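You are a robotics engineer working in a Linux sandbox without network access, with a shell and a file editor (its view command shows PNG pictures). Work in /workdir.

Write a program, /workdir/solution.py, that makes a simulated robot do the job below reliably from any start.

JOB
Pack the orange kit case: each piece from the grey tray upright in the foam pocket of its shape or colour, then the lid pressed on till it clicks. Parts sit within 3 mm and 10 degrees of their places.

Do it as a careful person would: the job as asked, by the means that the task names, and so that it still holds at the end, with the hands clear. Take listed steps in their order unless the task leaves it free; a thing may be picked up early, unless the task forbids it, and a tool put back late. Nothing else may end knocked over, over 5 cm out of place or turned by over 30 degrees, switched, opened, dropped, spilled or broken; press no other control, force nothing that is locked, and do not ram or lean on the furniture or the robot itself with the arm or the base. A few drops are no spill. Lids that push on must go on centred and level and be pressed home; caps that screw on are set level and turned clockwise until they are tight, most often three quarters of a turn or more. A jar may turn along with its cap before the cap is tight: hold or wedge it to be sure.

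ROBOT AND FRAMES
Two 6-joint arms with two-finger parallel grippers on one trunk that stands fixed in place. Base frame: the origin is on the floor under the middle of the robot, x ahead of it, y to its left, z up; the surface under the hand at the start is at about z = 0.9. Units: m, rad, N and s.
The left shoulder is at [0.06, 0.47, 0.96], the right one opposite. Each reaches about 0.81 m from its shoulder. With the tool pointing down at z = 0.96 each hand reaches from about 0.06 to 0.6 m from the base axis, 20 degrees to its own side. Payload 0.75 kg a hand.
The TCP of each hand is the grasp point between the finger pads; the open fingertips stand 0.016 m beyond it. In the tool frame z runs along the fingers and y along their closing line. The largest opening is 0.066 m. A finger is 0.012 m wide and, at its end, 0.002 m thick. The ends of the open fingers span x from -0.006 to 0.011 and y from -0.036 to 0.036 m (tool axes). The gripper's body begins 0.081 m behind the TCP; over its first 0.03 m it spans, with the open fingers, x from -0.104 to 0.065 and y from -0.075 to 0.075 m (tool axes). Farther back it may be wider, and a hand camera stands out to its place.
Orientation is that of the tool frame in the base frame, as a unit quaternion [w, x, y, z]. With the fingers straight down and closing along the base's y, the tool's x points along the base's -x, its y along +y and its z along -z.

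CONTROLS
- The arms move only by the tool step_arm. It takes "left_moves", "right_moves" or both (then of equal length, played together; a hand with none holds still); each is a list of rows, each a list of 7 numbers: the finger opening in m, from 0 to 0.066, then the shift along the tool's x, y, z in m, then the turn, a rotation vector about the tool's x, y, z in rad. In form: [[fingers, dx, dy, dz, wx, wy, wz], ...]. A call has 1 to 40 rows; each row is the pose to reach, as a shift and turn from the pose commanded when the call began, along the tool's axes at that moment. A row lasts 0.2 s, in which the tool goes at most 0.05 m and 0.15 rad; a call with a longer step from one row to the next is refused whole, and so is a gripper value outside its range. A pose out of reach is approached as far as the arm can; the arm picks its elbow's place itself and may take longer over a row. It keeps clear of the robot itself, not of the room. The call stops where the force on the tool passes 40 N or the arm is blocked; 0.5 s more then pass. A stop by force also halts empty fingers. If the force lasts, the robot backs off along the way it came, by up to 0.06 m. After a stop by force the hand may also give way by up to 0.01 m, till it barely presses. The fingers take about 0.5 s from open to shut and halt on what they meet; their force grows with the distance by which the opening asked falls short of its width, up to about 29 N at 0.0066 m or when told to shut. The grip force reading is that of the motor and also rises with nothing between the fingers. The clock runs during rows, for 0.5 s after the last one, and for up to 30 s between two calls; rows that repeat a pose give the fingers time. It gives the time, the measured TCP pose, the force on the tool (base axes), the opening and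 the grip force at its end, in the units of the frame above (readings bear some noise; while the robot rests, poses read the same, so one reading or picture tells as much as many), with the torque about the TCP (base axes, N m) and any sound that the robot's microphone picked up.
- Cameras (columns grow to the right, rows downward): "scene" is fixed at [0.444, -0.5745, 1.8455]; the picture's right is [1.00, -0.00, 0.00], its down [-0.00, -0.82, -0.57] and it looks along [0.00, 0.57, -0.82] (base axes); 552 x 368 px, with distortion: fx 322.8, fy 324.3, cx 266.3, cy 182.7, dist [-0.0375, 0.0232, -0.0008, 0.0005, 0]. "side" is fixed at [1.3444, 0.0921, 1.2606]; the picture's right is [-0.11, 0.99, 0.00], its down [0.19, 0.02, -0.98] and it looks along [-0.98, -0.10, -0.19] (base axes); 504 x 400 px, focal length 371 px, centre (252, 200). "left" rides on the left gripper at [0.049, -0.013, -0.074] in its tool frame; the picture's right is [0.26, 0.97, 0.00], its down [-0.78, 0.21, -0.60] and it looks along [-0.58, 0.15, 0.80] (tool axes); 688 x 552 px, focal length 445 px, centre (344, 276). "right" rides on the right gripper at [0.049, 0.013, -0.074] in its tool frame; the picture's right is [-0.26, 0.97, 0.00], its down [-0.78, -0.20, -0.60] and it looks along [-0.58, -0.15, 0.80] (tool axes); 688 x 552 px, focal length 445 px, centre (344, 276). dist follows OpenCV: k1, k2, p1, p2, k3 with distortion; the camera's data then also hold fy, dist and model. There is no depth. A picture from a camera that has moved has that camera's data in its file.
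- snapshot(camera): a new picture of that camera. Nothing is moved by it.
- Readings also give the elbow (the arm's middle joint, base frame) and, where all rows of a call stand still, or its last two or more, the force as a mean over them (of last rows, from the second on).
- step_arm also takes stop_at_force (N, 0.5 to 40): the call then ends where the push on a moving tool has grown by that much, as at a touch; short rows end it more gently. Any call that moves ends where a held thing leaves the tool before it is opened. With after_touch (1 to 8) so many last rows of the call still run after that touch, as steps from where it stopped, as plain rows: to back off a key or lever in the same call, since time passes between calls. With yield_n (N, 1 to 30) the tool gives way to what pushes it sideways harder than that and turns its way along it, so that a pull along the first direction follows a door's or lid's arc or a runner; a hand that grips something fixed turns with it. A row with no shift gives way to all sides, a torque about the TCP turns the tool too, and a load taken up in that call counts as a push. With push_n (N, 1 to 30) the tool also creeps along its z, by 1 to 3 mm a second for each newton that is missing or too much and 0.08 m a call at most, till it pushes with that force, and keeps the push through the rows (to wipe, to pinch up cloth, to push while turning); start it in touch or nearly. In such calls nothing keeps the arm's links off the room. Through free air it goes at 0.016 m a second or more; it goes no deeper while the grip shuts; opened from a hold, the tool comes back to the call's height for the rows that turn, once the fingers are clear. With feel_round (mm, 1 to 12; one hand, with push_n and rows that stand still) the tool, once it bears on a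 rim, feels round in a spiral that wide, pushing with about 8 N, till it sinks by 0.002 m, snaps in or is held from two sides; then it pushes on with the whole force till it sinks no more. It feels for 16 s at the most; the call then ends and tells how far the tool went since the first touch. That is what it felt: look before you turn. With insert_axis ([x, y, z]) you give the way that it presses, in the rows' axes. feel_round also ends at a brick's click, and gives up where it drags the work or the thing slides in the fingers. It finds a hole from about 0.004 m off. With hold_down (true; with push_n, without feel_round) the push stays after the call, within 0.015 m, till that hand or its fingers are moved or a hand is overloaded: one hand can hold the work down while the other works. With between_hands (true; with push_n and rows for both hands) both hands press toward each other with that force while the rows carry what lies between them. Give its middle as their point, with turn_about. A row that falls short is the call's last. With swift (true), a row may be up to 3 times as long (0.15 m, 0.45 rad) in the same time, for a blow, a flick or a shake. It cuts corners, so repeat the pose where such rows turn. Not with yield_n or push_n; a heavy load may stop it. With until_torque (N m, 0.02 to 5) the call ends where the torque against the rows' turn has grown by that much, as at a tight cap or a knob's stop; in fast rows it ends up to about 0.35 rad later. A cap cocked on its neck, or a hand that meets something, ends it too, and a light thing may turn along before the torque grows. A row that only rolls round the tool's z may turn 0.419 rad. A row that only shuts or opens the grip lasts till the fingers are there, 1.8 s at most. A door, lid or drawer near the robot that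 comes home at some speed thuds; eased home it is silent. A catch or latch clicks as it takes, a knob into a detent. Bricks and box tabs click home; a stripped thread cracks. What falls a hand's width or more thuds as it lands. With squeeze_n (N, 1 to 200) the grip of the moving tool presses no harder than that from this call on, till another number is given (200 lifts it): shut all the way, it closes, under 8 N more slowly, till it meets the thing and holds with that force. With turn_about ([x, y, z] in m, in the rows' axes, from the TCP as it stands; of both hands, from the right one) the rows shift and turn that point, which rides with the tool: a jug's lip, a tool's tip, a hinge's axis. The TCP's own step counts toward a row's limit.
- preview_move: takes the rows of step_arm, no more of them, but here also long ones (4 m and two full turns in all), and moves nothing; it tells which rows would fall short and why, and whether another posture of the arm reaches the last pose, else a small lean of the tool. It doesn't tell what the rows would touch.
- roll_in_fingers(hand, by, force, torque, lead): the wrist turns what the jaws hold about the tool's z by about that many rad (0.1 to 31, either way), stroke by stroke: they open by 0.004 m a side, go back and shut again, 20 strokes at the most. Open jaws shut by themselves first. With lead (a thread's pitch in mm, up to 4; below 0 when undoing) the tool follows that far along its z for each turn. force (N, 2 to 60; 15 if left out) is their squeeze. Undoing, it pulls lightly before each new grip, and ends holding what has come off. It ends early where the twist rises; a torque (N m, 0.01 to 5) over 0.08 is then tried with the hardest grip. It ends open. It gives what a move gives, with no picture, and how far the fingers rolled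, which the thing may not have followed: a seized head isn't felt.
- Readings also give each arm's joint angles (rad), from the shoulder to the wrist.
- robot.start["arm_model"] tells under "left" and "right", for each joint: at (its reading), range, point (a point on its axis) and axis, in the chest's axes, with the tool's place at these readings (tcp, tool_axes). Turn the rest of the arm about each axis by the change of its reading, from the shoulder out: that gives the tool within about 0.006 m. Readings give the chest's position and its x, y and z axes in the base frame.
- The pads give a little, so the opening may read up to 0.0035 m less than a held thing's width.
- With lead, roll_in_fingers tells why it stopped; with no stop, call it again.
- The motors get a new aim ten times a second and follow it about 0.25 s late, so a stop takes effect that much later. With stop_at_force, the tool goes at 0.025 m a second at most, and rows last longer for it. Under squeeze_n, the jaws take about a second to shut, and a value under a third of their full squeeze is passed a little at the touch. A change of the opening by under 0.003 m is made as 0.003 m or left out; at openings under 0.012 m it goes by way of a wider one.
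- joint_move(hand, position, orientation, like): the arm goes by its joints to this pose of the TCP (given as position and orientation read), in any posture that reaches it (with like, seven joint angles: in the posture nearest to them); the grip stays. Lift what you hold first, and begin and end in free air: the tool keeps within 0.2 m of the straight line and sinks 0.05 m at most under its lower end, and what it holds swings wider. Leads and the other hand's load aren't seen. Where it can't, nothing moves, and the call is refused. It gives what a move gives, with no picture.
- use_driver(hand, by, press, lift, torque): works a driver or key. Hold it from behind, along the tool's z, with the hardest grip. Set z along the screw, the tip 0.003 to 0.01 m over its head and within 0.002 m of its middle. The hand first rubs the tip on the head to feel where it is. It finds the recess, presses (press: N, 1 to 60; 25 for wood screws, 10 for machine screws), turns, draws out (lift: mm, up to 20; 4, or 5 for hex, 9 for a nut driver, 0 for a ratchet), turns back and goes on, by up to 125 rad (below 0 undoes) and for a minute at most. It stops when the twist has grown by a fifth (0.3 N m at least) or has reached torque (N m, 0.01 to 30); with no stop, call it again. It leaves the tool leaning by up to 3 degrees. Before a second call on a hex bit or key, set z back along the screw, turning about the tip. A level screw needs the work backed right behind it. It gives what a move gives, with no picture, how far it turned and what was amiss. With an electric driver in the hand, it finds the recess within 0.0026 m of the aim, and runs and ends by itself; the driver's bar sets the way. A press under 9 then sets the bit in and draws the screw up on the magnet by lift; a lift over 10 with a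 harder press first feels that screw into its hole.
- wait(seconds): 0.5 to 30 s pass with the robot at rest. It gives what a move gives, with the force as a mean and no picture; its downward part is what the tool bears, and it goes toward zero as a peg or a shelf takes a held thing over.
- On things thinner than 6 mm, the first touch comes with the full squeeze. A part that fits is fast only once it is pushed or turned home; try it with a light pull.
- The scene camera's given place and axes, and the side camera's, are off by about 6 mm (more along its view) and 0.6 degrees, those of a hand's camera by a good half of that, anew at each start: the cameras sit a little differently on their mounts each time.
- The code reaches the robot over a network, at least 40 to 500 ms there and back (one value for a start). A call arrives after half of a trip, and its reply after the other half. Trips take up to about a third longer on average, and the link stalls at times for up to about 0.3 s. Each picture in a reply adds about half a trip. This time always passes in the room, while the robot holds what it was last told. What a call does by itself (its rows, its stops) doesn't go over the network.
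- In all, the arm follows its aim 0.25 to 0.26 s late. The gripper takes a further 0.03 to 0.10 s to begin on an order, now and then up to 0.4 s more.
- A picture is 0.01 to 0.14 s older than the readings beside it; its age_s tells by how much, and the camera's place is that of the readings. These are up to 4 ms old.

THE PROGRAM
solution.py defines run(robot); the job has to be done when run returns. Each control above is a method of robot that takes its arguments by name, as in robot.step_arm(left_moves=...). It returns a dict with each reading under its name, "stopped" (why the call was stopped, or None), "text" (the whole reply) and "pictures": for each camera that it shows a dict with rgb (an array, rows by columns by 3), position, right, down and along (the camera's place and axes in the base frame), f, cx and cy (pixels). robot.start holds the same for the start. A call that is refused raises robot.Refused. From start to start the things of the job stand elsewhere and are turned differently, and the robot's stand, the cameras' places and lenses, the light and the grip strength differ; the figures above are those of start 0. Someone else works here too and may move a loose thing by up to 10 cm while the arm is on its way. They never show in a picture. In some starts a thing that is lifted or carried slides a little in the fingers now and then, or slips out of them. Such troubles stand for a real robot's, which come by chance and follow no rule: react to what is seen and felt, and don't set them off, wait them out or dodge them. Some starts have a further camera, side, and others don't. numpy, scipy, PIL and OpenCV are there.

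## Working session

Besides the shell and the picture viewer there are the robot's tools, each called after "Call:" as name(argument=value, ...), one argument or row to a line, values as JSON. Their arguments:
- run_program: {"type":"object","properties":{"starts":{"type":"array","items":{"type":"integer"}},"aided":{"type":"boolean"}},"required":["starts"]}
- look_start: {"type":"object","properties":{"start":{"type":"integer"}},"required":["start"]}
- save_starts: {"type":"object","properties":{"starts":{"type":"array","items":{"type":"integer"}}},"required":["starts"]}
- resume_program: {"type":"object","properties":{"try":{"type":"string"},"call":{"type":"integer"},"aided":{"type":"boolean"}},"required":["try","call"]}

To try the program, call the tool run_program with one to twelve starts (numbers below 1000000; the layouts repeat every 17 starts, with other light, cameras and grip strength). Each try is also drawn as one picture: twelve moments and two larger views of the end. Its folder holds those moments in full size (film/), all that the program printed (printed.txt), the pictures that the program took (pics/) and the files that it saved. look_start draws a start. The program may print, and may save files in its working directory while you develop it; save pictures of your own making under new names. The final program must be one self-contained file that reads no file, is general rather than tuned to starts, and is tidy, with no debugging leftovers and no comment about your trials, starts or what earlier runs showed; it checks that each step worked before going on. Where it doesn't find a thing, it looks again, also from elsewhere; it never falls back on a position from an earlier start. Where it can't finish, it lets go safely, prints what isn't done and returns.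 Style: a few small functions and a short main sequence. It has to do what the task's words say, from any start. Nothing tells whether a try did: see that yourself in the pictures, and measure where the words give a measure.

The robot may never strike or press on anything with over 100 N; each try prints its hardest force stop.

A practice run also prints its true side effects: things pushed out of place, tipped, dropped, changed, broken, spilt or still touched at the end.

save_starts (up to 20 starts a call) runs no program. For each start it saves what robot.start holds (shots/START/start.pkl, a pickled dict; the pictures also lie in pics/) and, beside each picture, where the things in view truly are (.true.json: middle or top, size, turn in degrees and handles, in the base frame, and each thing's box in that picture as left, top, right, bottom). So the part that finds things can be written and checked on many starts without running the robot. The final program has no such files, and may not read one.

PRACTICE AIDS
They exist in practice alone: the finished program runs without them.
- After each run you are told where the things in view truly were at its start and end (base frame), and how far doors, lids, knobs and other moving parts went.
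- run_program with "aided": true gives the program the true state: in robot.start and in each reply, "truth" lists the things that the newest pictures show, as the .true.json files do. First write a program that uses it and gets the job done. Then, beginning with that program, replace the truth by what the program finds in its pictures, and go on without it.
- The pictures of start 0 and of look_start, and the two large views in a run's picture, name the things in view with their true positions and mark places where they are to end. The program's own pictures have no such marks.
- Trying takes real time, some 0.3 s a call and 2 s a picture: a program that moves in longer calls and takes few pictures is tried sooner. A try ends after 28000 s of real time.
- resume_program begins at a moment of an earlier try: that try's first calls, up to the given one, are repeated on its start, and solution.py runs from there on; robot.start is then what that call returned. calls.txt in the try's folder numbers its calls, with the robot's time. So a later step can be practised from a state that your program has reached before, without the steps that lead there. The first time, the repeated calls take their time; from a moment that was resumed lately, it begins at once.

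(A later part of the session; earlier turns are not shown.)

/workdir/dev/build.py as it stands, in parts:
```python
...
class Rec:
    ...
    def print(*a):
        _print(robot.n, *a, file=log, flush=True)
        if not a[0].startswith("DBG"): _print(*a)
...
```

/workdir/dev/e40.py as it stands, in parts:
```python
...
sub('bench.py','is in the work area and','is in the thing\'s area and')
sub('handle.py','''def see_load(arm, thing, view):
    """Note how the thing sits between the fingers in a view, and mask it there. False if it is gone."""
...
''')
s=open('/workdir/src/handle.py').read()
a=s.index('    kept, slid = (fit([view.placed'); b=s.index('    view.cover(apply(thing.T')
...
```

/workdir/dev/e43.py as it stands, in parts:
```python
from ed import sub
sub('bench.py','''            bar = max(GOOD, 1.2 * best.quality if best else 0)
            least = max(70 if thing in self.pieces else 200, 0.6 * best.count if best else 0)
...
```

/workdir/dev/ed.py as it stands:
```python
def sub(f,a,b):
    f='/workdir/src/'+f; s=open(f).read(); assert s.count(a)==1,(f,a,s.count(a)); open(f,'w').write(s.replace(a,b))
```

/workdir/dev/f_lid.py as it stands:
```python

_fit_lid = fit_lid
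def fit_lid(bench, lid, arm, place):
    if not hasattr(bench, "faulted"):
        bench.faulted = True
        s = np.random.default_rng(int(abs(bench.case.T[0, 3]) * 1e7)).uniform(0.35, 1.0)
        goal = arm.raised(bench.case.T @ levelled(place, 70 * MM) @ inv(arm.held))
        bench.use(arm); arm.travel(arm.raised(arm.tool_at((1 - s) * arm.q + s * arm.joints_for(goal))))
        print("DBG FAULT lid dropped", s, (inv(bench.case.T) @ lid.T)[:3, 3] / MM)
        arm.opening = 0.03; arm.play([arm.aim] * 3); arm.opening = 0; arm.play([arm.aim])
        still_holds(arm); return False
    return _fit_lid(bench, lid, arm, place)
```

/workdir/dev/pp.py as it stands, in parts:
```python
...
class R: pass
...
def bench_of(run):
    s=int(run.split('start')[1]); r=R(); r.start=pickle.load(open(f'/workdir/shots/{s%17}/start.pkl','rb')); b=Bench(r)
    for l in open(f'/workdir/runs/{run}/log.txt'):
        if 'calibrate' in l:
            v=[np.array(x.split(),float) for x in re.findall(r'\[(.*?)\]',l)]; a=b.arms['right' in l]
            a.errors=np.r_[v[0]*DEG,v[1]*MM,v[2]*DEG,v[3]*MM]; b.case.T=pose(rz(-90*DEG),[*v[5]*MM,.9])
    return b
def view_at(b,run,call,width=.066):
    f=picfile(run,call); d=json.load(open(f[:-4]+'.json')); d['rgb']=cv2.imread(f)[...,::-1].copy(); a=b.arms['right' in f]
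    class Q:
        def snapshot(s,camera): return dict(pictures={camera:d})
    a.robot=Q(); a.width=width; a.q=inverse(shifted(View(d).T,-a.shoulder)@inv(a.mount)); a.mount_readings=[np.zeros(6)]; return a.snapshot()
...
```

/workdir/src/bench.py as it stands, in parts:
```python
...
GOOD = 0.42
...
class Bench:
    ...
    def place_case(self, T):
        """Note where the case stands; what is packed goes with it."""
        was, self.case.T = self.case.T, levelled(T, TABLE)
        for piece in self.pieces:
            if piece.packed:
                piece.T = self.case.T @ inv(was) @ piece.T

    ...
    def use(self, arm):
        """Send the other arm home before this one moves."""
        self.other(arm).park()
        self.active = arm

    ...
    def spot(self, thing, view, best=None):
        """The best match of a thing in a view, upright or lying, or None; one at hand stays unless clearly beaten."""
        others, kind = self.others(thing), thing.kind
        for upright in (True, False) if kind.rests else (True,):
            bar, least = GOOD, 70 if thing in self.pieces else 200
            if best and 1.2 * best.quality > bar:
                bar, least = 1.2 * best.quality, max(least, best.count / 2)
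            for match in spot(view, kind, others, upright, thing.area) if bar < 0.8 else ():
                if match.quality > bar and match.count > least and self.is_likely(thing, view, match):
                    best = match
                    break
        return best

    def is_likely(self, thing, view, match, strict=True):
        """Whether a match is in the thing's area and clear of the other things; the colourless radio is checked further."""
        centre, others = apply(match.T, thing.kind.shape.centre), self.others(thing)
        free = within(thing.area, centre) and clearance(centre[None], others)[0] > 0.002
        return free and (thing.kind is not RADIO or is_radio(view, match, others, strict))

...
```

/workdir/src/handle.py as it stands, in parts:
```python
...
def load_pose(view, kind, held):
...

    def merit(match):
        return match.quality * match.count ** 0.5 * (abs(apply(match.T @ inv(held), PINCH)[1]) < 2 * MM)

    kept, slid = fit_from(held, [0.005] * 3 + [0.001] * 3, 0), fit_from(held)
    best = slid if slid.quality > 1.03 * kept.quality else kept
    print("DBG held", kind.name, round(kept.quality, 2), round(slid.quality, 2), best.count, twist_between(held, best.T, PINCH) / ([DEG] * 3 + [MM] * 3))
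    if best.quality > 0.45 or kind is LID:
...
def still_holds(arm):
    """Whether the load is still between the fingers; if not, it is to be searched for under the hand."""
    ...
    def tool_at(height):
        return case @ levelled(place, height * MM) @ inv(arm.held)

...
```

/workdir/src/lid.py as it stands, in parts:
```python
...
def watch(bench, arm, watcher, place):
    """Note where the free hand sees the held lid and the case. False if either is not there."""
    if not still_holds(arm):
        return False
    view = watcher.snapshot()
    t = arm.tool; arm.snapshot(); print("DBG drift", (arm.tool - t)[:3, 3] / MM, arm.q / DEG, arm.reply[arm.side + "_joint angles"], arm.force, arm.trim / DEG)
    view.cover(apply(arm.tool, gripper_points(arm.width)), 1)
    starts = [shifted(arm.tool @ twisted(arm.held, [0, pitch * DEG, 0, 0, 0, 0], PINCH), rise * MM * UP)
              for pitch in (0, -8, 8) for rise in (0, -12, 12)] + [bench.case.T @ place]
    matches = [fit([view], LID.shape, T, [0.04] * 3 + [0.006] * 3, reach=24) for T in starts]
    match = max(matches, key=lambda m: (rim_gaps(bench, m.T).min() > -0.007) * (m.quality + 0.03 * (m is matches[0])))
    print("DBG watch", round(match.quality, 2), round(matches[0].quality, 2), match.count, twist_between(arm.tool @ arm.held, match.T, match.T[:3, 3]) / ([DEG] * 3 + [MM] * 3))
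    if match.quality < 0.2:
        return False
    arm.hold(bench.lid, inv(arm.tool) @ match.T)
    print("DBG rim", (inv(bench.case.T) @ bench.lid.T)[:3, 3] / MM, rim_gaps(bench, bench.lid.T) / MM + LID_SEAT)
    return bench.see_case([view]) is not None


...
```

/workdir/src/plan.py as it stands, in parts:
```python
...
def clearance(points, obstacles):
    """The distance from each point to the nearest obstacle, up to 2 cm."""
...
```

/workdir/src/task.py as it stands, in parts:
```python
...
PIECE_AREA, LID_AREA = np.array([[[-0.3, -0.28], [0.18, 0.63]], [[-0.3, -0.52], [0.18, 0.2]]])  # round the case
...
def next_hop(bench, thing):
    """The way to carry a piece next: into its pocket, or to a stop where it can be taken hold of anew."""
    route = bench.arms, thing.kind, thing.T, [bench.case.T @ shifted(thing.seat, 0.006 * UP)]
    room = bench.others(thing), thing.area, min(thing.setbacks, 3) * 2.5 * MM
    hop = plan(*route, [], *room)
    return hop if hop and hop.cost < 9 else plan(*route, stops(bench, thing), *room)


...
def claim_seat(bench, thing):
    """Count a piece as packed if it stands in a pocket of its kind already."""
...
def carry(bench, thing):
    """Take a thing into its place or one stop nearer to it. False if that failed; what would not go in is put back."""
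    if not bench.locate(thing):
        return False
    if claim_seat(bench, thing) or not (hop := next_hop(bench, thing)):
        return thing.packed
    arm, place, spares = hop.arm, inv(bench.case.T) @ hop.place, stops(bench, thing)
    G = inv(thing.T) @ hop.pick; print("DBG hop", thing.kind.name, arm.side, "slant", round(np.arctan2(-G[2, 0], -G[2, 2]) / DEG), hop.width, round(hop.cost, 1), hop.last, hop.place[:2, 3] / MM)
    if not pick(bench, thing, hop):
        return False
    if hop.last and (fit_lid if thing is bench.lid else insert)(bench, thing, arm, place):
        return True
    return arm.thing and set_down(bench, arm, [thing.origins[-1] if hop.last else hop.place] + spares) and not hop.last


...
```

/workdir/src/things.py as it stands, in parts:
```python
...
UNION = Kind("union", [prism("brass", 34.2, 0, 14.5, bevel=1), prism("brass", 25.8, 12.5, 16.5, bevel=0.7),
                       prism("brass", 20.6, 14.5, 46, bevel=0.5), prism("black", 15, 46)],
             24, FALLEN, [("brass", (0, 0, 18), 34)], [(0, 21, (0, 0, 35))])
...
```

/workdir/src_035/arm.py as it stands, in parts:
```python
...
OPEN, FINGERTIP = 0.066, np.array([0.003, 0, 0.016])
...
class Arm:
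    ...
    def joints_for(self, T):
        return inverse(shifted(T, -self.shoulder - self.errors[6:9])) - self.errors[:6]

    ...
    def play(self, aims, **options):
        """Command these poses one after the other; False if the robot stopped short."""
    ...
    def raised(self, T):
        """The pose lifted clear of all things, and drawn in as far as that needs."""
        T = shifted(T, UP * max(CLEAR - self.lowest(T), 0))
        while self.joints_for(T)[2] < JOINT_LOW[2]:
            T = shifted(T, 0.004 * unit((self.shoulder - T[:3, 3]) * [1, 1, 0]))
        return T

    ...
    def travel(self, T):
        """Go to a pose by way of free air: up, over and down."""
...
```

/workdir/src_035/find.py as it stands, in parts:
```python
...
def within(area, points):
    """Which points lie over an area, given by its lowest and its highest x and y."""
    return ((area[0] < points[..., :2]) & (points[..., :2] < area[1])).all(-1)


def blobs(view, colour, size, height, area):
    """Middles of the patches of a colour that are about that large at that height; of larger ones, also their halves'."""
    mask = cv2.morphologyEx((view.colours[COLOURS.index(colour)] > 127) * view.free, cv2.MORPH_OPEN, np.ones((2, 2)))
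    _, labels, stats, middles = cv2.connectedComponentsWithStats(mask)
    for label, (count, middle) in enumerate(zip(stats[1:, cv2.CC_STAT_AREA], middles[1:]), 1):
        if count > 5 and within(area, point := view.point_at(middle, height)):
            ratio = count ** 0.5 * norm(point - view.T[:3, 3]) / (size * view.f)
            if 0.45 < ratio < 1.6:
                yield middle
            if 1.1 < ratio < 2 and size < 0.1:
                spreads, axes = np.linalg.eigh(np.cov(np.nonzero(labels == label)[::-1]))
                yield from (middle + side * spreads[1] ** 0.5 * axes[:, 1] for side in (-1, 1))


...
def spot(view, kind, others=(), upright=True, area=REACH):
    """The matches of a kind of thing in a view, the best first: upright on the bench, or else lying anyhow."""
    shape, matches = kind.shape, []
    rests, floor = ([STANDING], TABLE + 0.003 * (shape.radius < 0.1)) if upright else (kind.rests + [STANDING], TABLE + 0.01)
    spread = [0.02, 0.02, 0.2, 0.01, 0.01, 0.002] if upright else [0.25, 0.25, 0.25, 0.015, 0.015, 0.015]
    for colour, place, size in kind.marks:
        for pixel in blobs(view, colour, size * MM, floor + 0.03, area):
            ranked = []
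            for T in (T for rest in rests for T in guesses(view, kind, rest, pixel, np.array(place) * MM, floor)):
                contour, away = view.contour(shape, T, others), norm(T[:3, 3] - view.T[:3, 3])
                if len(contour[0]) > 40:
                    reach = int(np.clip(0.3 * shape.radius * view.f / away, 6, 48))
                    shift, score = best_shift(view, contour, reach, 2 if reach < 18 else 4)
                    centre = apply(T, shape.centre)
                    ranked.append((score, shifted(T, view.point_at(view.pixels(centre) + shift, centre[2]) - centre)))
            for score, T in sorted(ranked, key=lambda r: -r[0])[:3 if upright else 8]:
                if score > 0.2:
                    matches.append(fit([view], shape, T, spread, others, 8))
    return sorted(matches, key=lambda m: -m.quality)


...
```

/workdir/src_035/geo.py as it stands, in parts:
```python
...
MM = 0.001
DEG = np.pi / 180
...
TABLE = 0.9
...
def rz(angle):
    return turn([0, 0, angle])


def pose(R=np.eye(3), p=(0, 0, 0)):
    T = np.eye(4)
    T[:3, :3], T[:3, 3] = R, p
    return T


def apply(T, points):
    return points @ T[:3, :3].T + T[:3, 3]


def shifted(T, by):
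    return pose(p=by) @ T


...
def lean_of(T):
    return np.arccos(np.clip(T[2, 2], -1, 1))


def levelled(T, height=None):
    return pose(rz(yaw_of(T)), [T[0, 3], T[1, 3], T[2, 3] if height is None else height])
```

```bash
cd /workdir/dev; python - <<'E'
from ed import sub
sub('bench.py','''        others, kind = self.others(thing), thing.kind
        for upright in (True, False) if kind.rests else (True,):
            bar, least = GOOD, 70 if thing in self.pieces else 200
            if best and 1.2 * best.quality > bar:
                bar, least = 1.2 * best.quality, max(least, best.count / 2)
            for match in spot(view, kind, others, upright, thing.area) if bar < 0.8 else ():
                if match.quality > bar and match.count > least and self.is_likely(thing, view, match):
                    best = match
                    break
        return best
''','''        least = 70 if thing in self.pieces else 200
        for upright in (True, False) if thing.kind.rests else (True,):
            if best is None or best.quality < 0.67 or best.count < 2 * least:
                bar = 1.2 * merit(best) if best else 0
                best = next((m for m in spot(view, thing.kind, self.others(thing), upright, thing.area) if merit(m) > bar
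                             and m.quality > GOOD and m.count > least and self.is_likely(thing, view, m)), best)
        return best
''')
sub('bench.py','''        """Whether a match is in the thing's area and clear of the other things; the colourless radio is checked further."""
        centre, others = apply(match.T, thing.kind.shape.centre), self.others(thing)
        free = within(thing.area, centre) and clearance(centre[None], others)[0] > 0.002
        return free and''','''        """Whether a match is in the thing's area and clear of the table and other things; the radio is checked further."""
        centre, others = apply(match.T, thing.kind.shape.centre), self.others(thing)
        sunk = apply(match.T, thing.kind.shape.corners)[:, 2].min() < TABLE - 0.016
        free = within(thing.area, centre) and not sunk and clearance(centre[None], others)[0] > 0.002
        return free and''')
sub('find.py','''    return sorted(matches, key=lambda m: -m.quality)''','''    return sorted(matches, key=merit, reverse=True)''')
sub('find.py','''def blobs(''','''def merit(match):
    """A match's quality, raised where it rests on more edge points."""
    return match.quality * match.count ** 0.25


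def blobs(''')
sub('handle.py','''    def merit(match):
        return match.quality''','''    def worth(match):
        return match.quality''')
s=open('/workdir/src/handle.py').read().replace('merit','worth'); open('/workdir/src/handle.py','w').write(s)
sub('task.py','''    if claim_seat(bench, thing) or not (hop := next_hop(bench, thing)):
        return thing.packed
''','''    if claim_seat(bench, thing):
        return True
    if not (hop := next_hop(bench, thing)):
        print("DBG no plan", thing.kind.name)
        thing.T = thing.view = None
        return False
''')
sub('lid.py','''    t = arm.tool; arm.snapshot(); print("DBG drift", (arm.tool - t)[:3, 3] / MM, arm.q / DEG, arm.reply[arm.side + "_joint angles"], arm.force, arm.trim / DEG)
''','')
E
cat > u43.py <<'E'
from pp import *
run='037_start58'; b=bench_of(run); u,u2=b.pieces[6:]
for p in b.pieces: p.area=b.case.T[:2,3]+PIECE_AREA
for c in (44,300,329,331):
    v=view_at(b,run,c); u2.T=pose(p=[.4716,.2075,.904]) if c<100 else b.case.T@u2.seat; u.T=None
    m=b.spot(u,v); print(c,m and (round(m.quality,2),m.count,apply(m.T,UNION.shape.centre)/MM,round(lean_of(m.T)/DEG)))
E
python u43.py; python pp.py 037_start58 44 300 329
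```

```text
44 None
300 (np.float64(0.59), 250, array([419.3, 179.9, 924.7]), 0)
329 (np.float64(0.58), 250, array([420.4, 180.6, 925.5]), 0)
331 (np.float64(0.57), 250, array([419.1, 181.3, 924.4]), 1)
```

View /workdir/v/a.png

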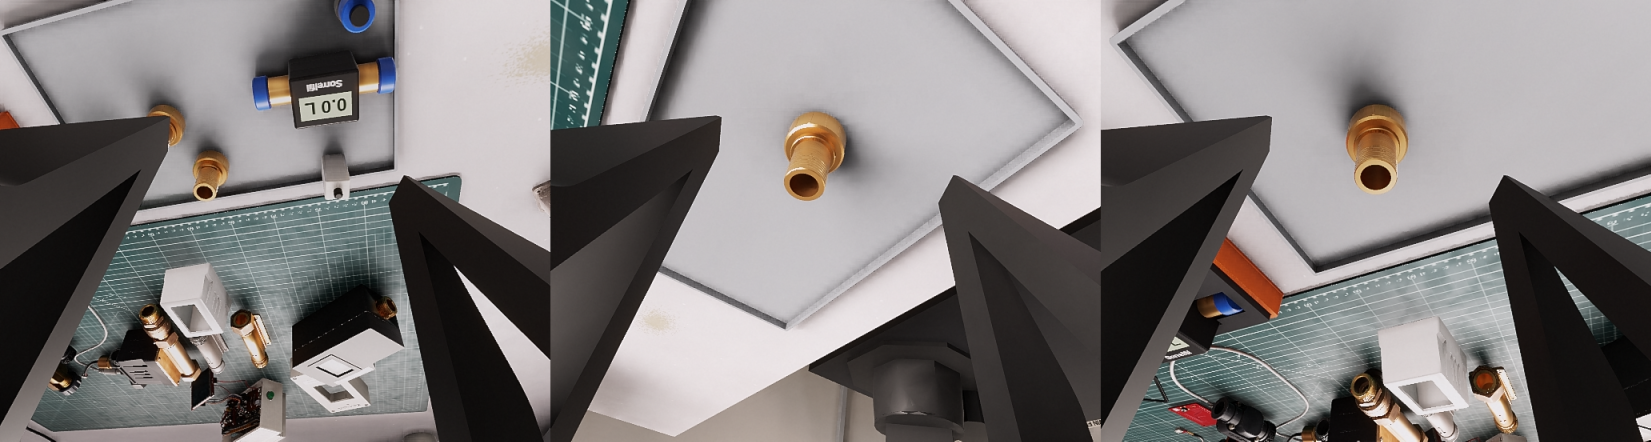

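```bash
cd /workdir/dev; cat > f_drop.py <<'E'

_insert = insert
def insert(bench, thing, arm, place):
    if not hasattr(bench, "rng"):
        bench.rng = np.random.default_rng(int(abs(bench.case.T[0, 3]) * 1e7)); bench.todo = [bench.pieces[k] for k in bench.rng.permutation(8)[:4]]
        bench.shift_at = bench.pieces[bench.rng.integers(8)] if bench.rng.random() < 0.4 else None
    if thing in bench.todo:
        bench.todo.remove(thing); s = bench.rng.uniform(0.0, 1.0)
        goal = arm.raised(bench.case.T @ levelled(place, 70 * MM) @ inv(arm.held))
        bench.use(arm); arm.travel(arm.raised(arm.tool_at((1 - s) * arm.q + s * arm.joints_for(goal))))
        print("DBG FAULT dropped", thing.kind.name, round(s, 2), thing.centre / MM)
        arm.opening = min(arm.width + 0.008, OPEN); arm.play([arm.aim] * 3); arm.opening = 0; arm.play([arm.aim])
        still_holds(arm); return False
    if thing is bench.shift_at:
        bench.shift_at = None; a = bench.rng.uniform(0, 7)
        bench.place_case(shifted(bench.case.T, 0.08 * np.array([-abs(np.cos(a)), np.sin(a), 0])) @ pose(rz(0.2)))
        print("DBG FAULT case", bench.case.T[:2, 3] / MM)
    return _insert(bench, thing, arm, place)
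E
python build.py 4500 f_drop.py f_lid.py; cd ..; python -c "import solution"
```

```text
(no output)
```

Call:
run_program(
  starts=[58,66,67,68,69,70,71,72,73,79],
)

```text
start 58: the program ran to its end; ended at 1102 s after 475 calls; force stops 0; side effects: none; picture: runs/038_start58/film.png
truly, at the start (base frame, m): trial meter middle [0.419, 0.322, 0.927], turned -93.0 degrees; spare battery pack middle [0.454, 0.116, 0.929], turned -57.0 degrees; sealant bottle middle [0.33, 0.4, 0.926], turned -15.0 degrees; pipe union middle [0.429, 0.179, 0.927], turned -18.0 degrees; pipe union middle [0.481, 0.205, 0.927], turned -96.0 degrees; hot line transmitter middle [0.501, 0.07, 0.926], turned -166.0 degrees; cold line transmitter middle [0.367, 0.349, 0.93], turned 171.0 degrees; radio module middle [0.503, 0.322, 0.93], turned -7.0 degrees; orange case lid middle [0.394, -0.384, 0.936], turned -72.0 degrees; kit goods tray middle [0.425, 0.233, 0.905], turned -90.0 degrees; failed resin print middle [0.577, 0.564, 0.917], turned -65.0 degrees; flash button middle [0.577, -0.643, 0.943], slid to -0.0 (shut 0.0, open 0.002); programmer lid middle [0.65, -0.6, 0.959], turned to -0.0 degrees (shut 0.0, open 105.0); printed meter cover middle [0.665, 0.123, 0.928], turned 2.0 degrees; board programmer middle [0.635, -0.6, 0.927], turned -90.0 degrees
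truly, at the end (base frame, m): trial meter middle [0.504, -0.031, 0.933], turned 90.0 degrees; spare battery pack middle [0.502, -0.121, 0.935], turned -90.0 degrees; sealant bottle middle [0.504, -0.169, 0.936], turned -34.0 degrees; pipe union middle [0.435, 0.01, 0.933], turned -48.0 degrees; pipe union middle [0.435, -0.038, 0.933], turned -85.0 degrees; hot line transmitter middle [0.435, -0.084, 0.936], turned -71.0 degrees; cold line transmitter middle [0.435, -0.126, 0.936], turned -56.0 degrees; radio module middle [0.436, -0.169, 0.936], turned -90.0 degrees; orange case lid middle [0.465, -0.08, 0.96], turned 90.0 degrees; flash button middle [0.577, -0.643, 0.943], slid to -0.0 (shut 0.0, open 0.002); failed resin print middle [0.577, 0.564, 0.917], turned -65.0 degrees; back nuts drawer middle [0.618, 0.7, 1.027], slid to 0.0 (shut 0.0, open 0.105); spacers drawer middle [0.618, 0.7, 0.973], slid to 0.0 (shut 0.0, open 0.105); spare drawer middle [0.618, 0.7, 0.919], slid to 0.0 (shut 0.0, open 0.105); programmer lid middle [0.65, -0.6, 0.959], turned to -0.0 degrees (shut 0.0, open 105.0); olives drawer middle [0.618, 0.8, 1.027], slid to 0.0 (shut 0.0, open 0.105)
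truly, parts that move: flash button slides from 0 (shut) to 2 (open) mm: -0 at the start, -0 to -0 on the way, -0 at the end; programmer lid turns from 0 (shut) to 105 (open) degrees: -0 at the start, -0 to -0 on the way, -0 at the end; back nuts drawer slides from 0 (shut) to 105 (open) mm: 0 at the start, 0 to 0 on the way, 0 at the end; spacers drawer slides from 0 (shut) to 105 (open) mm: 0 at the start, 0 to 0 on the way, 0 at the end; olives drawer slides from 0 (shut) to 105 (open) mm: 0 at the start, 0 to 0 on the way, 0 at the end; brass union nut turns from 0 (shut) to 360 (open) degrees: 0 at the start, 0 to 0 on the way, 0 at the end; spare drawer slides from 0 (shut) to 105 (open) mm: 0 at the start, 0 to 0 on the way, 0 at the end; logger rocker switch turns from -11 (shut) to 11 (open) degrees: -11 at the start, -11 to -11 on the way, -11 at the end
The case is packed and its lid has clicked shut.
calls 475 real 1480

start 66: the program ran to its end; ended at 1764 s after 610 calls; force stops 0; side effects: none; picture: runs/038_start66/film.png
truly, at the start (base frame, m): trial meter middle [0.47, 0.302, 0.927], turned -90.0 degrees; spare battery pack middle [0.356, 0.157, 0.929], turned 155.0 degrees; sealant bottle middle [0.363, 0.362, 0.93], turned -134.0 degrees; pipe union middle [0.397, 0.29, 0.927], turned -160.0 degrees; pipe union middle [0.425, 0.202, 0.927], turned -173.0 degrees; hot line transmitter middle [0.466, 0.149, 0.93], turned 11.0 degrees; cold line transmitter middle [0.531, 0.204, 0.927], turned -20.0 degrees; radio module middle [0.533, 0.136, 0.928], turned -150.0 degrees; orange case lid middle [0.46, -0.337, 0.938], turned -2.0 degrees; kit goods tray middle [0.425, 0.232, 0.905], turned -90.0 degrees; flash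 button middle [0.577, -0.643, 0.943], slid to -0.0 (shut 0.0, open 0.002); orange kit case middle [0.465, -0.08, 0.915], turned -90.0 degrees; programmer lid middle [0.65, -0.6, 0.959], turned to -0.0 degrees (shut 0.0, open 105.0); printed meter cover middle [0.665, 0.123, 0.928], turned 3.0 degrees; board programmer middle [0.635, -0.6, 0.927], turned -90.0 degrees
truly, at the end (base frame, m): trial meter middle [0.594, 0.134, 0.926], turned -92.0 degrees; spare battery pack middle [0.503, -0.122, 0.935], turned 91.0 degrees; sealant bottle middle [0.503, -0.169, 0.936], turned -142.0 degrees; pipe union middle [0.435, -0.038, 0.933], turned 165.0 degrees; pipe union middle [0.434, 0.01, 0.933], turned -174.0 degrees; hot line transmitter middle [0.435, -0.083, 0.936], turned 16.0 degrees; cold line transmitter middle [0.505, -0.029, 0.922], turned -15.0 degrees; radio module middle [0.435, -0.17, 0.936], turned -90.0 degrees; orange case lid middle [0.46, -0.337, 0.938], turned -2.0 degrees; flash button middle [0.577, -0.643, 0.943], slid to -0.0 (shut 0.0, open 0.002); failed resin print middle [0.577, 0.564, 0.917], turned -65.0 degrees; back nuts drawer middle [0.618, 0.7, 1.027], slid to 0.0 (shut 0.0, open 0.105); programmer lid middle [0.65, -0.6, 0.959], turned to -0.0 degrees (shut 0.0, open 105.0); spacers drawer middle [0.618, 0.7, 0.973], slid to 0.0 (shut 0.0, open 0.105); board programmer middle [0.635, -0.6, 0.927], turned -90.0 degrees; spare drawer middle [0.618, 0.7, 0.919], slid to 0.0 (shut 0.0, open 0.105)
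truly, parts that move: flash button slides from 0 (shut) to 2 (open) mm: -0 at the start, -0 to -0 on the way, -0 at the end; programmer lid turns from 0 (shut) to 105 (open) degrees: -0 at the start, -0 to -0 on the way, -0 at the end; back nuts drawer slides from 0 (shut) to 105 (open) mm: 0 at the start, 0 to 0 on the way, 0 at the end; spacers drawer slides from 0 (shut) to 105 (open) mm: 0 at the start, 0 to 0 on the way, 0 at the end; spare drawer slides from 0 (shut) to 105 (open) mm: 0 at the start, 0 to 0 on the way, 0 at the end; olives drawer slides from 0 (shut) to 105 (open) mm: 0 at the start, 0 to 0 on the way, 0 at the end; brass union nut turns from 0 (shut) to 360 (open) degrees: 0 at the start, 0 to 0 on the way, 0 at the end; board test button slides from 0 (shut) to 0 (open) mm: -0 at the start, -0 to -0 on the way, -0 at the end
Not in place: meter, cold transmitter, lid
calls 610 real 2413

start 67: the program ran to its end; ended at 1143 s after 433 calls; force stops 0; side effects: none; picture: runs/038_start67/film.png
truly, at the start (base frame, m): trial meter middle [0.454, 0.376, 0.927], turned 52.0 degrees; spare battery pack middle [0.369, 0.195, 0.929], turned -76.0 degrees; sealant bottle middle [0.356, 0.34, 0.93], turned -174.0 degrees; pipe union middle [0.473, 0.237, 0.927], turned -90.0 degrees; pipe union middle [0.396, 0.279, 0.927], turned -81.0 degrees; hot line transmitter middle [0.483, 0.171, 0.93], turned -169.0 degrees; cold line transmitter middle [0.44, 0.172, 0.93], turned 69.0 degrees; radio module middle [0.285, 0.212, 0.911], turned 180.0 degrees; orange case lid middle [0.41, -0.36, 0.936], turned 91.0 degrees; kit goods tray middle [0.425, 0.282, 0.905], turned -90.0 degrees; orange kit case middle [0.465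, -0.03, 0.915], turned -90.0 degrees; printed meter cover middle [0.665, 0.173, 0.928], turned 2.0 degrees; display lens middle [0.628, -0.188, 0.904], turned 145.0 degrees; brass union nut middle [0.725, 0.219, 0.926], turned to 0.0 degrees (shut 0.0, open 360.0); brass check valve middle [0.705, 0.1, 0.925], turned 90.0 degrees
truly, at the end (base frame, m): trial meter middle [0.503, 0.018, 0.933], turned -91.0 degrees; spare battery pack middle [0.503, -0.073, 0.935], turned 90.0 degrees; sealant bottle middle [0.504, -0.121, 0.936], turned -138.0 degrees; pipe union middle [0.435, 0.011, 0.933], turned -103.0 degrees; pipe union middle [0.435, 0.058, 0.933], turned 38.0 degrees; hot line transmitter middle [0.434, -0.035, 0.936], turned 128.0 degrees; cold line transmitter middle [0.436, -0.078, 0.936], turned -7.0 degrees; radio module middle [0.434, -0.12, 0.936], turned 0.0 degrees; orange case lid middle [0.465, -0.031, 0.96], turned 90.0 degrees; failed resin print middle [0.577, 0.614, 0.917], turned -65.0 degrees; kit goods tray middle [0.425, 0.282, 0.905], turned -90.0 degrees; back nuts drawer middle [0.618, 0.75, 1.027], slid to 0.0 (shut 0.0, open 0.105); programmer lid middle [0.65, -0.55, 0.959], turned to -0.0 degrees (shut 0.0, open 105.0); board programmer middle [0.635, -0.55, 0.927], turned -90.0 degrees; spacers drawer middle [0.618, 0.75, 0.973], slid to 0.0 (shut 0.0, open 0.105); hand pump plunger middle [0.666, -0.71, 1.022], slid to -0.0 (shut 0.0, open 0.035)
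truly, parts that move: brass union nut turns from 0 (shut) to 360 (open) degrees: 0 at the start, 0 to 0 on the way, 0 at the end; back nuts drawer slides from 0 (shut) to 105 (open) mm: 0 at the start, 0 to 0 on the way, 0 at the end; spacers drawer slides from 0 (shut) to 105 (open) mm: 0 at the start, 0 to 0 on the way, 0 at the end; programmer lid turns from 0 (shut) to 105 (open) degrees: -0 at the start, -0 to -0 on the way, -0 at the end; hand pump plunger slides from 0 (shut) to 35 (open) mm: -0 at the start, -0 to -0 on the way, -0 at the end; flash button slides from 0 (shut) to 2 (open) mm: -0 at the start, -0 to -0 on the way, -0 at the end; logger rocker switch turns from -11 (shut) to 11 (open) degrees: -11 at the start, -11 to -11 on the way, -11 at the end; spare drawer slides from 0 (shut) to 105 (open) mm: 0 at the start, 0 to 0 on the way, 0 at the end
The case is packed and its lid has clicked shut.
calls 433 real 1594

start 68: the program ran to its end; ended at 880 s after 353 calls; force stops 0; side effects: none; picture: runs/038_start68/film.png
truly, at the start (base frame, m): trial meter middle [0.52, 0.402, 0.927], turned -90.0 degrees; spare battery pack middle [0.423, 0.212, 0.929], turned 16.0 degrees; sealant bottle middle [0.364, 0.484, 0.926], turned 164.0 degrees; pipe union middle [0.488, 0.303, 0.927], turned 18.0 degrees; pipe union middle [0.425, 0.36, 0.927], turned 96.0 degrees; hot line transmitter middle [0.523, 0.246, 0.93], turned 139.0 degrees; cold line transmitter middle [0.461, 0.458, 0.93], turned 98.0 degrees; radio module middle [0.43, 0.41, 0.93], turned 149.0 degrees; orange case lid middle [0.541, -0.264, 0.938], turned 63.0 degrees; kit goods tray middle [0.475, 0.332, 0.905], turned -90.0 degrees; flash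 button middle [0.627, -0.543, 0.943], slid to -0.0 (shut 0.0, open 0.002); programmer lid middle [0.7, -0.5, 0.959], turned to -0.0 degrees (shut 0.0, open 105.0)
truly, at the end (base frame, m): trial meter middle [0.553, 0.069, 0.933], turned -90.0 degrees; spare battery pack middle [0.642, 0.039, 0.916], turned 97.0 degrees; sealant bottle middle [0.552, -0.07, 0.936], turned 27.0 degrees; pipe union middle [0.485, 0.062, 0.933], turned -77.0 degrees; pipe union middle [0.484, 0.11, 0.933], turned 96.0 degrees; hot line transmitter middle [0.485, 0.015, 0.936], turned 65.0 degrees; cold line transmitter middle [0.484, -0.027, 0.936], turned 19.0 degrees; radio module middle [0.484, -0.07, 0.936], turned 90.0 degrees; orange case lid middle [0.541, -0.264, 0.938], turned 63.0 degrees; kit goods tray middle [0.475, 0.332, 0.905], turned -90.0 degrees; failed resin print middle [0.627, 0.664, 0.917], turned -65.0 degrees
truly, parts that move: flash button slides from 0 (shut) to 2 (open) mm: -0 at the start, -0 to -0 on the way, -0 at the end; programmer lid turns from 0 (shut) to 105 (open) degrees: -0 at the start, -0 to -0 on the way, -0 at the end; brass union nut turns from 0 (shut) to 360 (open) degrees: 0 at the start, 0 to 0 on the way, 0 at the end; back nuts drawer slides from 0 (shut) to 105 (open) mm: 0 at the start, 0 to 0 on the way, 0 at the end; spacers drawer slides from 0 (shut) to 105 (open) mm: 0 at the start, 0 to 0 on the way, 0 at the end; spare drawer slides from 0 (shut) to 105 (open) mm: 0 at the start, 0 to 0 on the way, 0 at the end; board test button slides from 0 (shut) to 0 (open) mm: -0 at the start, -0 to -0 on the way, -0 at the end; meter power button slides from 0 (shut) to 1 (open) mm: -0 at the start, -0 to -0 on the way, -0 at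 the end
Not in place: battery, lid
calls 353 real 1229

start 69: the program ran to its end; ended at 2886 s after 892 calls; force stops 0; side effects: tc radio on the floor; picture: runs/038_start69/film.png
truly, at the start (base frame, m): trial meter middle [0.516, 0.344, 0.927], turned -87.0 degrees; spare battery pack middle [0.405, 0.222, 0.929], turned -94.0 degrees; sealant bottle middle [0.438, 0.372, 0.93], turned 92.0 degrees; pipe union middle [0.525, 0.196, 0.927], turned 115.0 degrees; pipe union middle [0.466, 0.17, 0.927], turned -90.0 degrees; hot line transmitter middle [0.47, 0.286, 0.93], turned -94.0 degrees; cold line transmitter middle [0.468, 0.228, 0.93], turned -55.0 degrees; radio module middle [0.58, 0.286, 0.926], turned 94.0 degrees; orange case lid middle [0.574, -0.343, 0.938], turned -178.0 degrees; kit goods tray middle [0.474, 0.272, 0.905], turned -87.0 degrees; orange kit case middle [0.515, -0.03, 0.915], turned -90.0 degrees
truly, at the end (base frame, m): trial meter middle [0.552, 0.017, 0.933], turned -91.0 degrees; spare battery pack middle [0.19, 0.034, 0.056], turned -34.0 degrees; sealant bottle middle [0.551, -0.121, 0.936], turned 17.0 degrees; pipe union middle [0.485, 0.059, 0.933], turned 102.0 degrees; pipe union middle [0.484, 0.013, 0.933], turned -105.0 degrees; hot line transmitter middle [0.484, -0.034, 0.936], turned -80.0 degrees; cold line transmitter middle [0.484, -0.077, 0.936], turned 72.0 degrees; radio module middle [0.213, -0.28, 0.011], turned -120.0 degrees; orange case lid middle [0.574, -0.343, 0.938], turned -178.0 degrees; flash button middle [0.627, -0.593, 0.943], slid to -0.0 (shut 0.0, open 0.002); failed resin print middle [0.627, 0.614, 0.917], turned -65.0 degrees; kit goods tray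 middle [0.474, 0.272, 0.905], turned -87.0 degrees
truly, parts that move: flash button slides from 0 (shut) to 2 (open) mm: -0 at the start, -0 to -0 on the way, -0 at the end; meter power button slides from 0 (shut) to 1 (open) mm: -0 at the start, -0 to -0 on the way, -0 at the end; programmer lid turns from 0 (shut) to 105 (open) degrees: -0 at the start, -0 to -0 on the way, -0 at the end; brass union nut turns from 0 (shut) to 360 (open) degrees: 0 at the start, 0 to 0 on the way, 0 at the end; logger rocker switch turns from -11 (shut) to 11 (open) degrees: -11 at the start, -11 to -11 on the way, -11 at the end; back nuts drawer slides from 0 (shut) to 105 (open) mm: 0 at the start, 0 to 0 on the way, 0 at the end; spacers drawer slides from 0 (shut) to 105 (open) mm: 0 at the start, 0 to 0 on the way, 0 at the end; spare drawer slides from 0 (shut) to 105 (open) mm: 0 at the start, 0 to 0 on the way, 0 at the end
Not in place: battery, radio, lid
calls 892 real 3861

start 70: the program ran to its end; ended at 3079 s after 695 calls; force stops 0; side effects: none; picture: runs/038_start70/film.png
truly, at the start (base frame, m): trial meter middle [0.525, 0.254, 0.927], turned -91.0 degrees; spare battery pack middle [0.403, 0.063, 0.929], turned 70.0 degrees; sealant bottle middle [0.462, 0.293, 0.93], turned 57.0 degrees; pipe union middle [0.481, 0.168, 0.927], turned -175.0 degrees; pipe union middle [0.458, 0.237, 0.927], turned 94.0 degrees; hot line transmitter middle [0.494, 0.107, 0.93], turned 5.0 degrees; cold line transmitter middle [0.366, 0.136, 0.926], turned -179.0 degrees; radio module middle [0.409, 0.128, 0.93], turned 99.0 degrees; orange case lid middle [0.448, -0.398, 0.936], turned 86.0 degrees; kit goods tray middle [0.479,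 0.184, 0.905], turned -91.0 degrees; orange kit case middle [0.515, -0.13, 0.915], turned -90.0 degrees
truly, at the end (base frame, m): trial meter middle [0.553, -0.084, 0.933], turned -91.0 degrees; spare battery pack middle [0.553, -0.173, 0.935], turned -90.0 degrees; sealant bottle middle [0.55, -0.222, 0.936], turned -4.0 degrees; pipe union middle [0.412, -0.032, 0.923], turned 162.0 degrees; pipe union middle [0.485, -0.041, 0.933], turned 93.0 degrees; hot line transmitter middle [0.483, -0.135, 0.936], turned -56.0 degrees; cold line transmitter middle [0.484, -0.178, 0.936], turned -179.0 degrees; radio module middle [0.511, -0.074, 0.941], turned -23.0 degrees; orange case lid middle [0.448, -0.398, 0.936], turned 86.0 degrees; flash button middle [0.627, -0.693, 0.943], slid to -0.0 (shut 0.0, open 0.002); back nuts drawer middle [0.668, 0.65, 1.027], slid to 0.0 (shut 0.0, open 0.105); failed resin print middle [0.627, 0.514, 0.917], turned -65.0 degrees
truly, parts that move: back nuts drawer slides from 0 (shut) to 105 (open) mm: 0 at the start, 0 to 0 on the way, 0 at the end; spacers drawer slides from 0 (shut) to 105 (open) mm: 0 at the start, 0 to 0 on the way, 0 at the end; programmer lid turns from 0 (shut) to 105 (open) degrees: -0 at the start, -0 to -0 on the way, -0 at the end; brass union nut turns from 0 (shut) to 360 (open) degrees: 0 at the start, 0 to 0 on the way, 0 at the end; spare drawer slides from 0 (shut) to 105 (open) mm: 0 at the start, 0 to 0 on the way, 0 at the end; logger rocker switch turns from -11 (shut) to 11 (open) degrees: -11 at the start, -11 to -11 on the way, -11 at the end; left double base unit door turns from 0 (shut) to 108 (open) degrees: 0 at the start, 0 to 0 on the way, 0 at the end; meter power button slides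 from 0 (shut) to 1 (open) mm: -0 at the start, -0 to -0 on the way, -0 at the end
BUDGET OVER
calls 695 real 4505

start 71: the program ran to its end; ended at 3329 s after 790 calls; force stops 0; side effects: none; picture: runs/038_start71/film.png
truly, at the start (base frame, m): trial meter middle [0.52, 0.352, 0.927], turned -90.0 degrees; spare battery pack middle [0.557, 0.119, 0.925], turned -10.0 degrees; sealant bottle middle [0.427, 0.397, 0.93], turned -90.0 degrees; pipe union middle [0.488, 0.258, 0.927], turned 106.0 degrees; pipe union middle [0.483, 0.164, 0.927], turned -161.0 degrees; hot line transmitter middle [0.582, 0.175, 0.926], turned -132.0 degrees; cold line transmitter middle [0.407, 0.12, 0.926], turned 25.0 degrees; radio module middle [0.366, 0.199, 0.926], turned -105.0 degrees; orange case lid middle [0.556, -0.313, 0.938], turned -55.0 degrees; kit goods tray middle [0.475, 0.282, 0.905], turned -90.0 degrees; orange kit case middle [0.515, -0.03, 0.915], turned -90.0 degrees; flash button middle [0.627, -0.593, 0.943], slid to -0.0 (shut 0.0, open 0.002)
truly, at the end (base frame, m): trial meter middle [0.551, 0.018, 0.933], turned -90.0 degrees; spare battery pack middle [0.552, -0.072, 0.935], turned -90.0 degrees; sealant bottle middle [0.552, -0.121, 0.936], turned -136.0 degrees; pipe union middle [0.484, 0.011, 0.933], turned 73.0 degrees; pipe union middle [0.483, 0.061, 0.933], turned 155.0 degrees; hot line transmitter middle [0.484, -0.034, 0.936], turned -147.0 degrees; cold line transmitter middle [0.483, -0.077, 0.936], turned 167.0 degrees; radio module middle [0.422, 0.011, 0.911], turned -166.0 degrees; orange case lid middle [0.556, -0.313, 0.938], turned -55.0 degrees; kit goods tray middle [0.475, 0.282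, 0.905], turned -90.0 degrees; orange kit case middle [0.514, -0.03, 0.915], turned -90.0 degrees; flash button middle [0.627, -0.593, 0.943], slid to -0.0 (shut 0.0, open 0.002)
truly, parts that move: flash button slides from 0 (shut) to 2 (open) mm: -0 at the start, -0 to -0 on the way, -0 at the end; brass union nut turns from 0 (shut) to 360 (open) degrees: 0 at the start, 0 to 0 on the way, 0 at the end; meter power button slides from 0 (shut) to 1 (open) mm: -0 at the start, -0 to -0 on the way, -0 at the end; programmer lid turns from 0 (shut) to 105 (open) degrees: -0 at the start, -0 to -0 on the way, -0 at the end; hand pump plunger slides from 0 (shut) to 35 (open) mm: -0 at the start, -0 to -0 on the way, -0 at the end; logger rocker switch turns from -11 (shut) to 11 (open) degrees: -11 at the start, -11 to -11 on the way, -11 at the end; spacers drawer slides from 0 (shut) to 105 (open) mm: 0 at the start, 0 to 0 on the way, 0 at the end; spare drawer slides from 0 (shut) to 105 (open) mm: 0 at the start, 0 to 0 on the way, 0 at the end
BUDGET OVER
calls 790 real 4515

start 72: the program ran to its end; ended at 1364 s after 493 calls; force stops 0; side effects: none; picture: runs/038_start72/film.png
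truly, at the start (base frame, m): trial meter middle [0.48, 0.276, 0.927], turned 103.0 degrees; spare battery pack middle [0.414, 0.339, 0.929], turned -90.0 degrees; sealant bottle middle [0.497, 0.397, 0.926], turned -110.0 degrees; pipe union middle [0.404, 0.4, 0.923], turned -81.0 degrees; pipe union middle [0.314, 0.393, 0.923], turned 126.0 degrees; hot line transmitter middle [0.426, 0.172, 0.93], turned -171.0 degrees; cold line transmitter middle [0.408, 0.29, 0.93], turned 144.0 degrees; radio module middle [0.419, 0.064, 0.926], turned 134.0 degrees; orange case lid middle [0.504, -0.355, 0.938], turned -41.0 degrees; kit goods tray middle [0.425, 0.232, 0.905], turned -90.0 degrees; flash button middle [0.577, -0.643, 0.943], slid to -0.0 (shut 0.0, open 0.002); programmer lid middle [0.65, -0.6, 0.959], turned to -0.0 degrees (shut 0.0, open 105.0); board programmer middle [0.635, -0.6, 0.927], turned -90.0 degrees
truly, at the end (base frame, m): trial meter middle [0.503, -0.032, 0.933], turned 90.0 degrees; spare battery pack middle [0.502, -0.121, 0.935], turned -90.0 degrees; sealant bottle middle [0.502, -0.17, 0.936], turned -142.0 degrees; pipe union middle [0.435, 0.01, 0.933], turned -112.0 degrees; pipe union middle [0.434, -0.038, 0.933], turned 135.0 degrees; hot line transmitter middle [0.435, -0.085, 0.936], turned -101.0 degrees; cold line transmitter middle [0.435, -0.127, 0.936], turned -121.0 degrees; radio module middle [0.435, -0.169, 0.936], turned 180.0 degrees; orange case lid middle [0.465, -0.08, 0.96], turned 90.0 degrees; flash button middle [0.577, -0.643, 0.943], slid to -0.0 (shut 0.0, open 0.002); failed resin print middle [0.577, 0.564, 0.917], turned -65.0 degrees; programmer lid middle [0.65, -0.6, 0.959], turned to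 -0.0 degrees (shut 0.0, open 105.0); board programmer middle [0.635, -0.6, 0.927], turned -90.0 degrees; kit goods tray middle [0.425, 0.232, 0.905], turned -90.0 degrees
truly, parts that move: flash button slides from 0 (shut) to 2 (open) mm: -0 at the start, -0 to -0 on the way, -0 at the end; programmer lid turns from 0 (shut) to 105 (open) degrees: -0 at the start, -0 to -0 on the way, -0 at the end; back nuts drawer slides from 0 (shut) to 105 (open) mm: 0 at the start, 0 to 0 on the way, 0 at the end; brass union nut turns from 0 (shut) to 360 (open) degrees: 0 at the start, 0 to 0 on the way, 0 at the end; top tool drawer slides from 0 (shut) to 475 (open) mm: 0 at the start, 0 to 0 on the way, 0 at the end; logger rocker switch turns from -11 (shut) to 11 (open) degrees: -11 at the start, -11 to -11 on the way, -11 at the end; board test button slides from 0 (shut) to 0 (open) mm: -0 at the start, -0 to -0 on the way, -0 at the end; spare drawer slides from 0 (shut) to 105 (open) mm: 0 at the start, 0 to 0 on the way, 0 at the end
The case is packed and its lid has clicked shut.
calls 493 real 1868

start 73: the program ran to its end; ended at 1729 s after 547 calls; force stops 0; side effects: none; picture: runs/038_start73/film.png
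truly, at the start (base frame, m): trial meter middle [0.488, 0.325, 0.927], turned -70.0 degrees; spare battery pack middle [0.367, 0.203, 0.929], turned 31.0 degrees; sealant bottle middle [0.472, 0.447, 0.926], turned -97.0 degrees; pipe union middle [0.428, 0.202, 0.927], turned 171.0 degrees; pipe union middle [0.399, 0.264, 0.927], turned -139.0 degrees; hot line transmitter middle [0.497, 0.18, 0.93], turned 74.0 degrees; cold line transmitter middle [0.421, 0.363, 0.93], turned 147.0 degrees; radio module middle [0.314, 0.227, 0.926], turned -15.0 degrees; orange case lid middle [0.476, -0.306, 0.938], turned 61.0 degrees; kit goods tray middle [0.425, 0.282, 0.905], turned -90.0 degrees; flash button middle [0.577, -0.593, 0.943], slid to -0.0 (shut 0.0, open 0.002); orange kit case middle [0.465, -0.03, 0.915], turned -90.0 degrees; programmer lid middle [0.65, -0.55, 0.959], turned to -0.0 degrees (shut 0.0, open 105.0); board programmer middle [0.635, -0.55, 0.927], turned -90.0 degrees; printed meter cover middle [0.684, 0.197, 0.928], turned 3.0 degrees
truly, at the end (base frame, m): trial meter middle [0.499, 0.019, 0.933], turned -90.0 degrees; spare battery pack middle [0.5, -0.069, 0.935], turned -89.0 degrees; sealant bottle middle [0.501, -0.118, 0.936], turned -172.0 degrees; pipe union middle [0.431, 0.013, 0.933], turned 174.0 degrees; pipe union middle [0.431, 0.061, 0.933], turned -152.0 degrees; hot line transmitter middle [0.433, -0.033, 0.936], turned 59.0 degrees; cold line transmitter middle [0.432, -0.075, 0.936], turned 134.0 degrees; radio module middle [0.433, -0.118, 0.936], turned 91.0 degrees; orange case lid middle [0.462, -0.029, 0.96], turned 91.0 degrees; failed resin print middle [0.577, 0.614, 0.917], turned -65.0 degrees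; kit goods tray middle [0.425, 0.282, 0.905], turned -90.0 degrees; programmer lid middle [0.65, -0.55, 0.959], turned to -0.0 degrees (shut 0.0, open 105.0); board programmer middle [0.635, -0.55, 0.927], turned -90.0 degrees; hand pump plunger middle [0.666, -0.71, 1.022], slid to -0.0 (shut 0.0, open 0.035)
truly, parts that move: flash button slides from 0 (shut) to 2 (open) mm: -0 at the start, -0 to -0 on the way, -0 at the end; programmer lid turns from 0 (shut) to 105 (open) degrees: -0 at the start, -0 to -0 on the way, -0 at the end; hand pump plunger slides from 0 (shut) to 35 (open) mm: -0 at the start, -0 to -0 on the way, -0 at the end; red vent tap turns from 0 (shut) to 90 (open) degrees: 90 at the start, 90 to 90 on the way, 90 at the end; brass union nut turns from 0 (shut) to 360 (open) degrees: 0 at the start, 0 to 0 on the way, 0 at the end; back nuts drawer slides from 0 (shut) to 105 (open) mm: 0 at the start, 0 to 0 on the way, 0 at the end; spacers drawer slides from 0 (shut) to 105 (open) mm: 0 at the start, 0 to 0 on the way, 0 at the end; spare drawer slides from 0 (shut) to 105 (open) mm: 0 at the start, 0 to 0 on the way, 0 at the end
The case is packed and its lid has clicked shut.
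calls 547 real 2214

start 79: the program ran to its end; ended at 1080 s after 438 calls; force stops 0; side effects: none; picture: runs/038_start79/film.png
truly, at the start (base frame, m): trial meter middle [0.558, 0.42, 0.927], turned -79.0 degrees; spare battery pack middle [0.516, 0.301, 0.929], turned -5.0 degrees; sealant bottle middle [0.474, 0.499, 0.926], turned 62.0 degrees; pipe union middle [0.572, 0.315, 0.927], turned -65.0 degrees; pipe union middle [0.539, 0.228, 0.927], turned -6.0 degrees; hot line transmitter middle [0.631, 0.285, 0.927], turned 73.0 degrees; cold line transmitter middle [0.496, 0.167, 0.926], turned -134.0 degrees; radio module middle [0.415, 0.474, 0.926], turned 26.0 degrees; orange case lid middle [0.501, -0.282, 0.936], turned -5.0 degrees; flash button middle [0.677, -0.543, 0.943], slid to -0.0 (shut 0.0, open 0.002)
truly, at the end (base frame, m): trial meter middle [0.574, 0.065, 0.933], turned -91.0 degrees; spare battery pack middle [0.572, -0.024, 0.935], turned -91.0 degrees; sealant bottle middle [0.474, 0.499, 0.926], turned 62.0 degrees; pipe union middle [0.58, 0.31, 0.927], turned -62.0 degrees; pipe union middle [0.551, 0.222, 0.927], turned -4.0 degrees; hot line transmitter middle [0.636, 0.284, 0.928], turned 82.0 degrees; cold line transmitter middle [0.486, 0.16, 0.926], turned -132.0 degrees; radio module middle [0.413, 0.474, 0.926], turned 24.0 degrees; orange case lid middle [0.501, -0.282, 0.936], turned -5.0 degrees; kit goods tray middle [0.532, 0.325, 0.905], turned -87.0 degrees
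truly, parts that move: flash button slides from 0 (shut) to 2 (open) mm: -0 at the start, -0 to -0 on the way, -0 at the end; programmer lid turns from 0 (shut) to 105 (open) degrees: -0 at the start, -0 to -0 on the way, -0 at the end; brass union nut turns from 0 (shut) to 360 (open) degrees: 0 at the start, 0 to 0 on the way, 0 at the end; meter power button slides from 0 (shut) to 1 (open) mm: -0 at the start, -0 to -0 on the way, -0 at the end; left double base unit door turns from 0 (shut) to 108 (open) degrees: 0 at the start, 0 to 0 on the way, 0 at the end; spare drawer slides from 0 (shut) to 105 (open) mm: 0 at the start, 0 to 0 on the way, 0 at the end
Not in place: sealant, hot transmitter, cold transmitter, radio, union, union, lid
calls 438 real 1198
```

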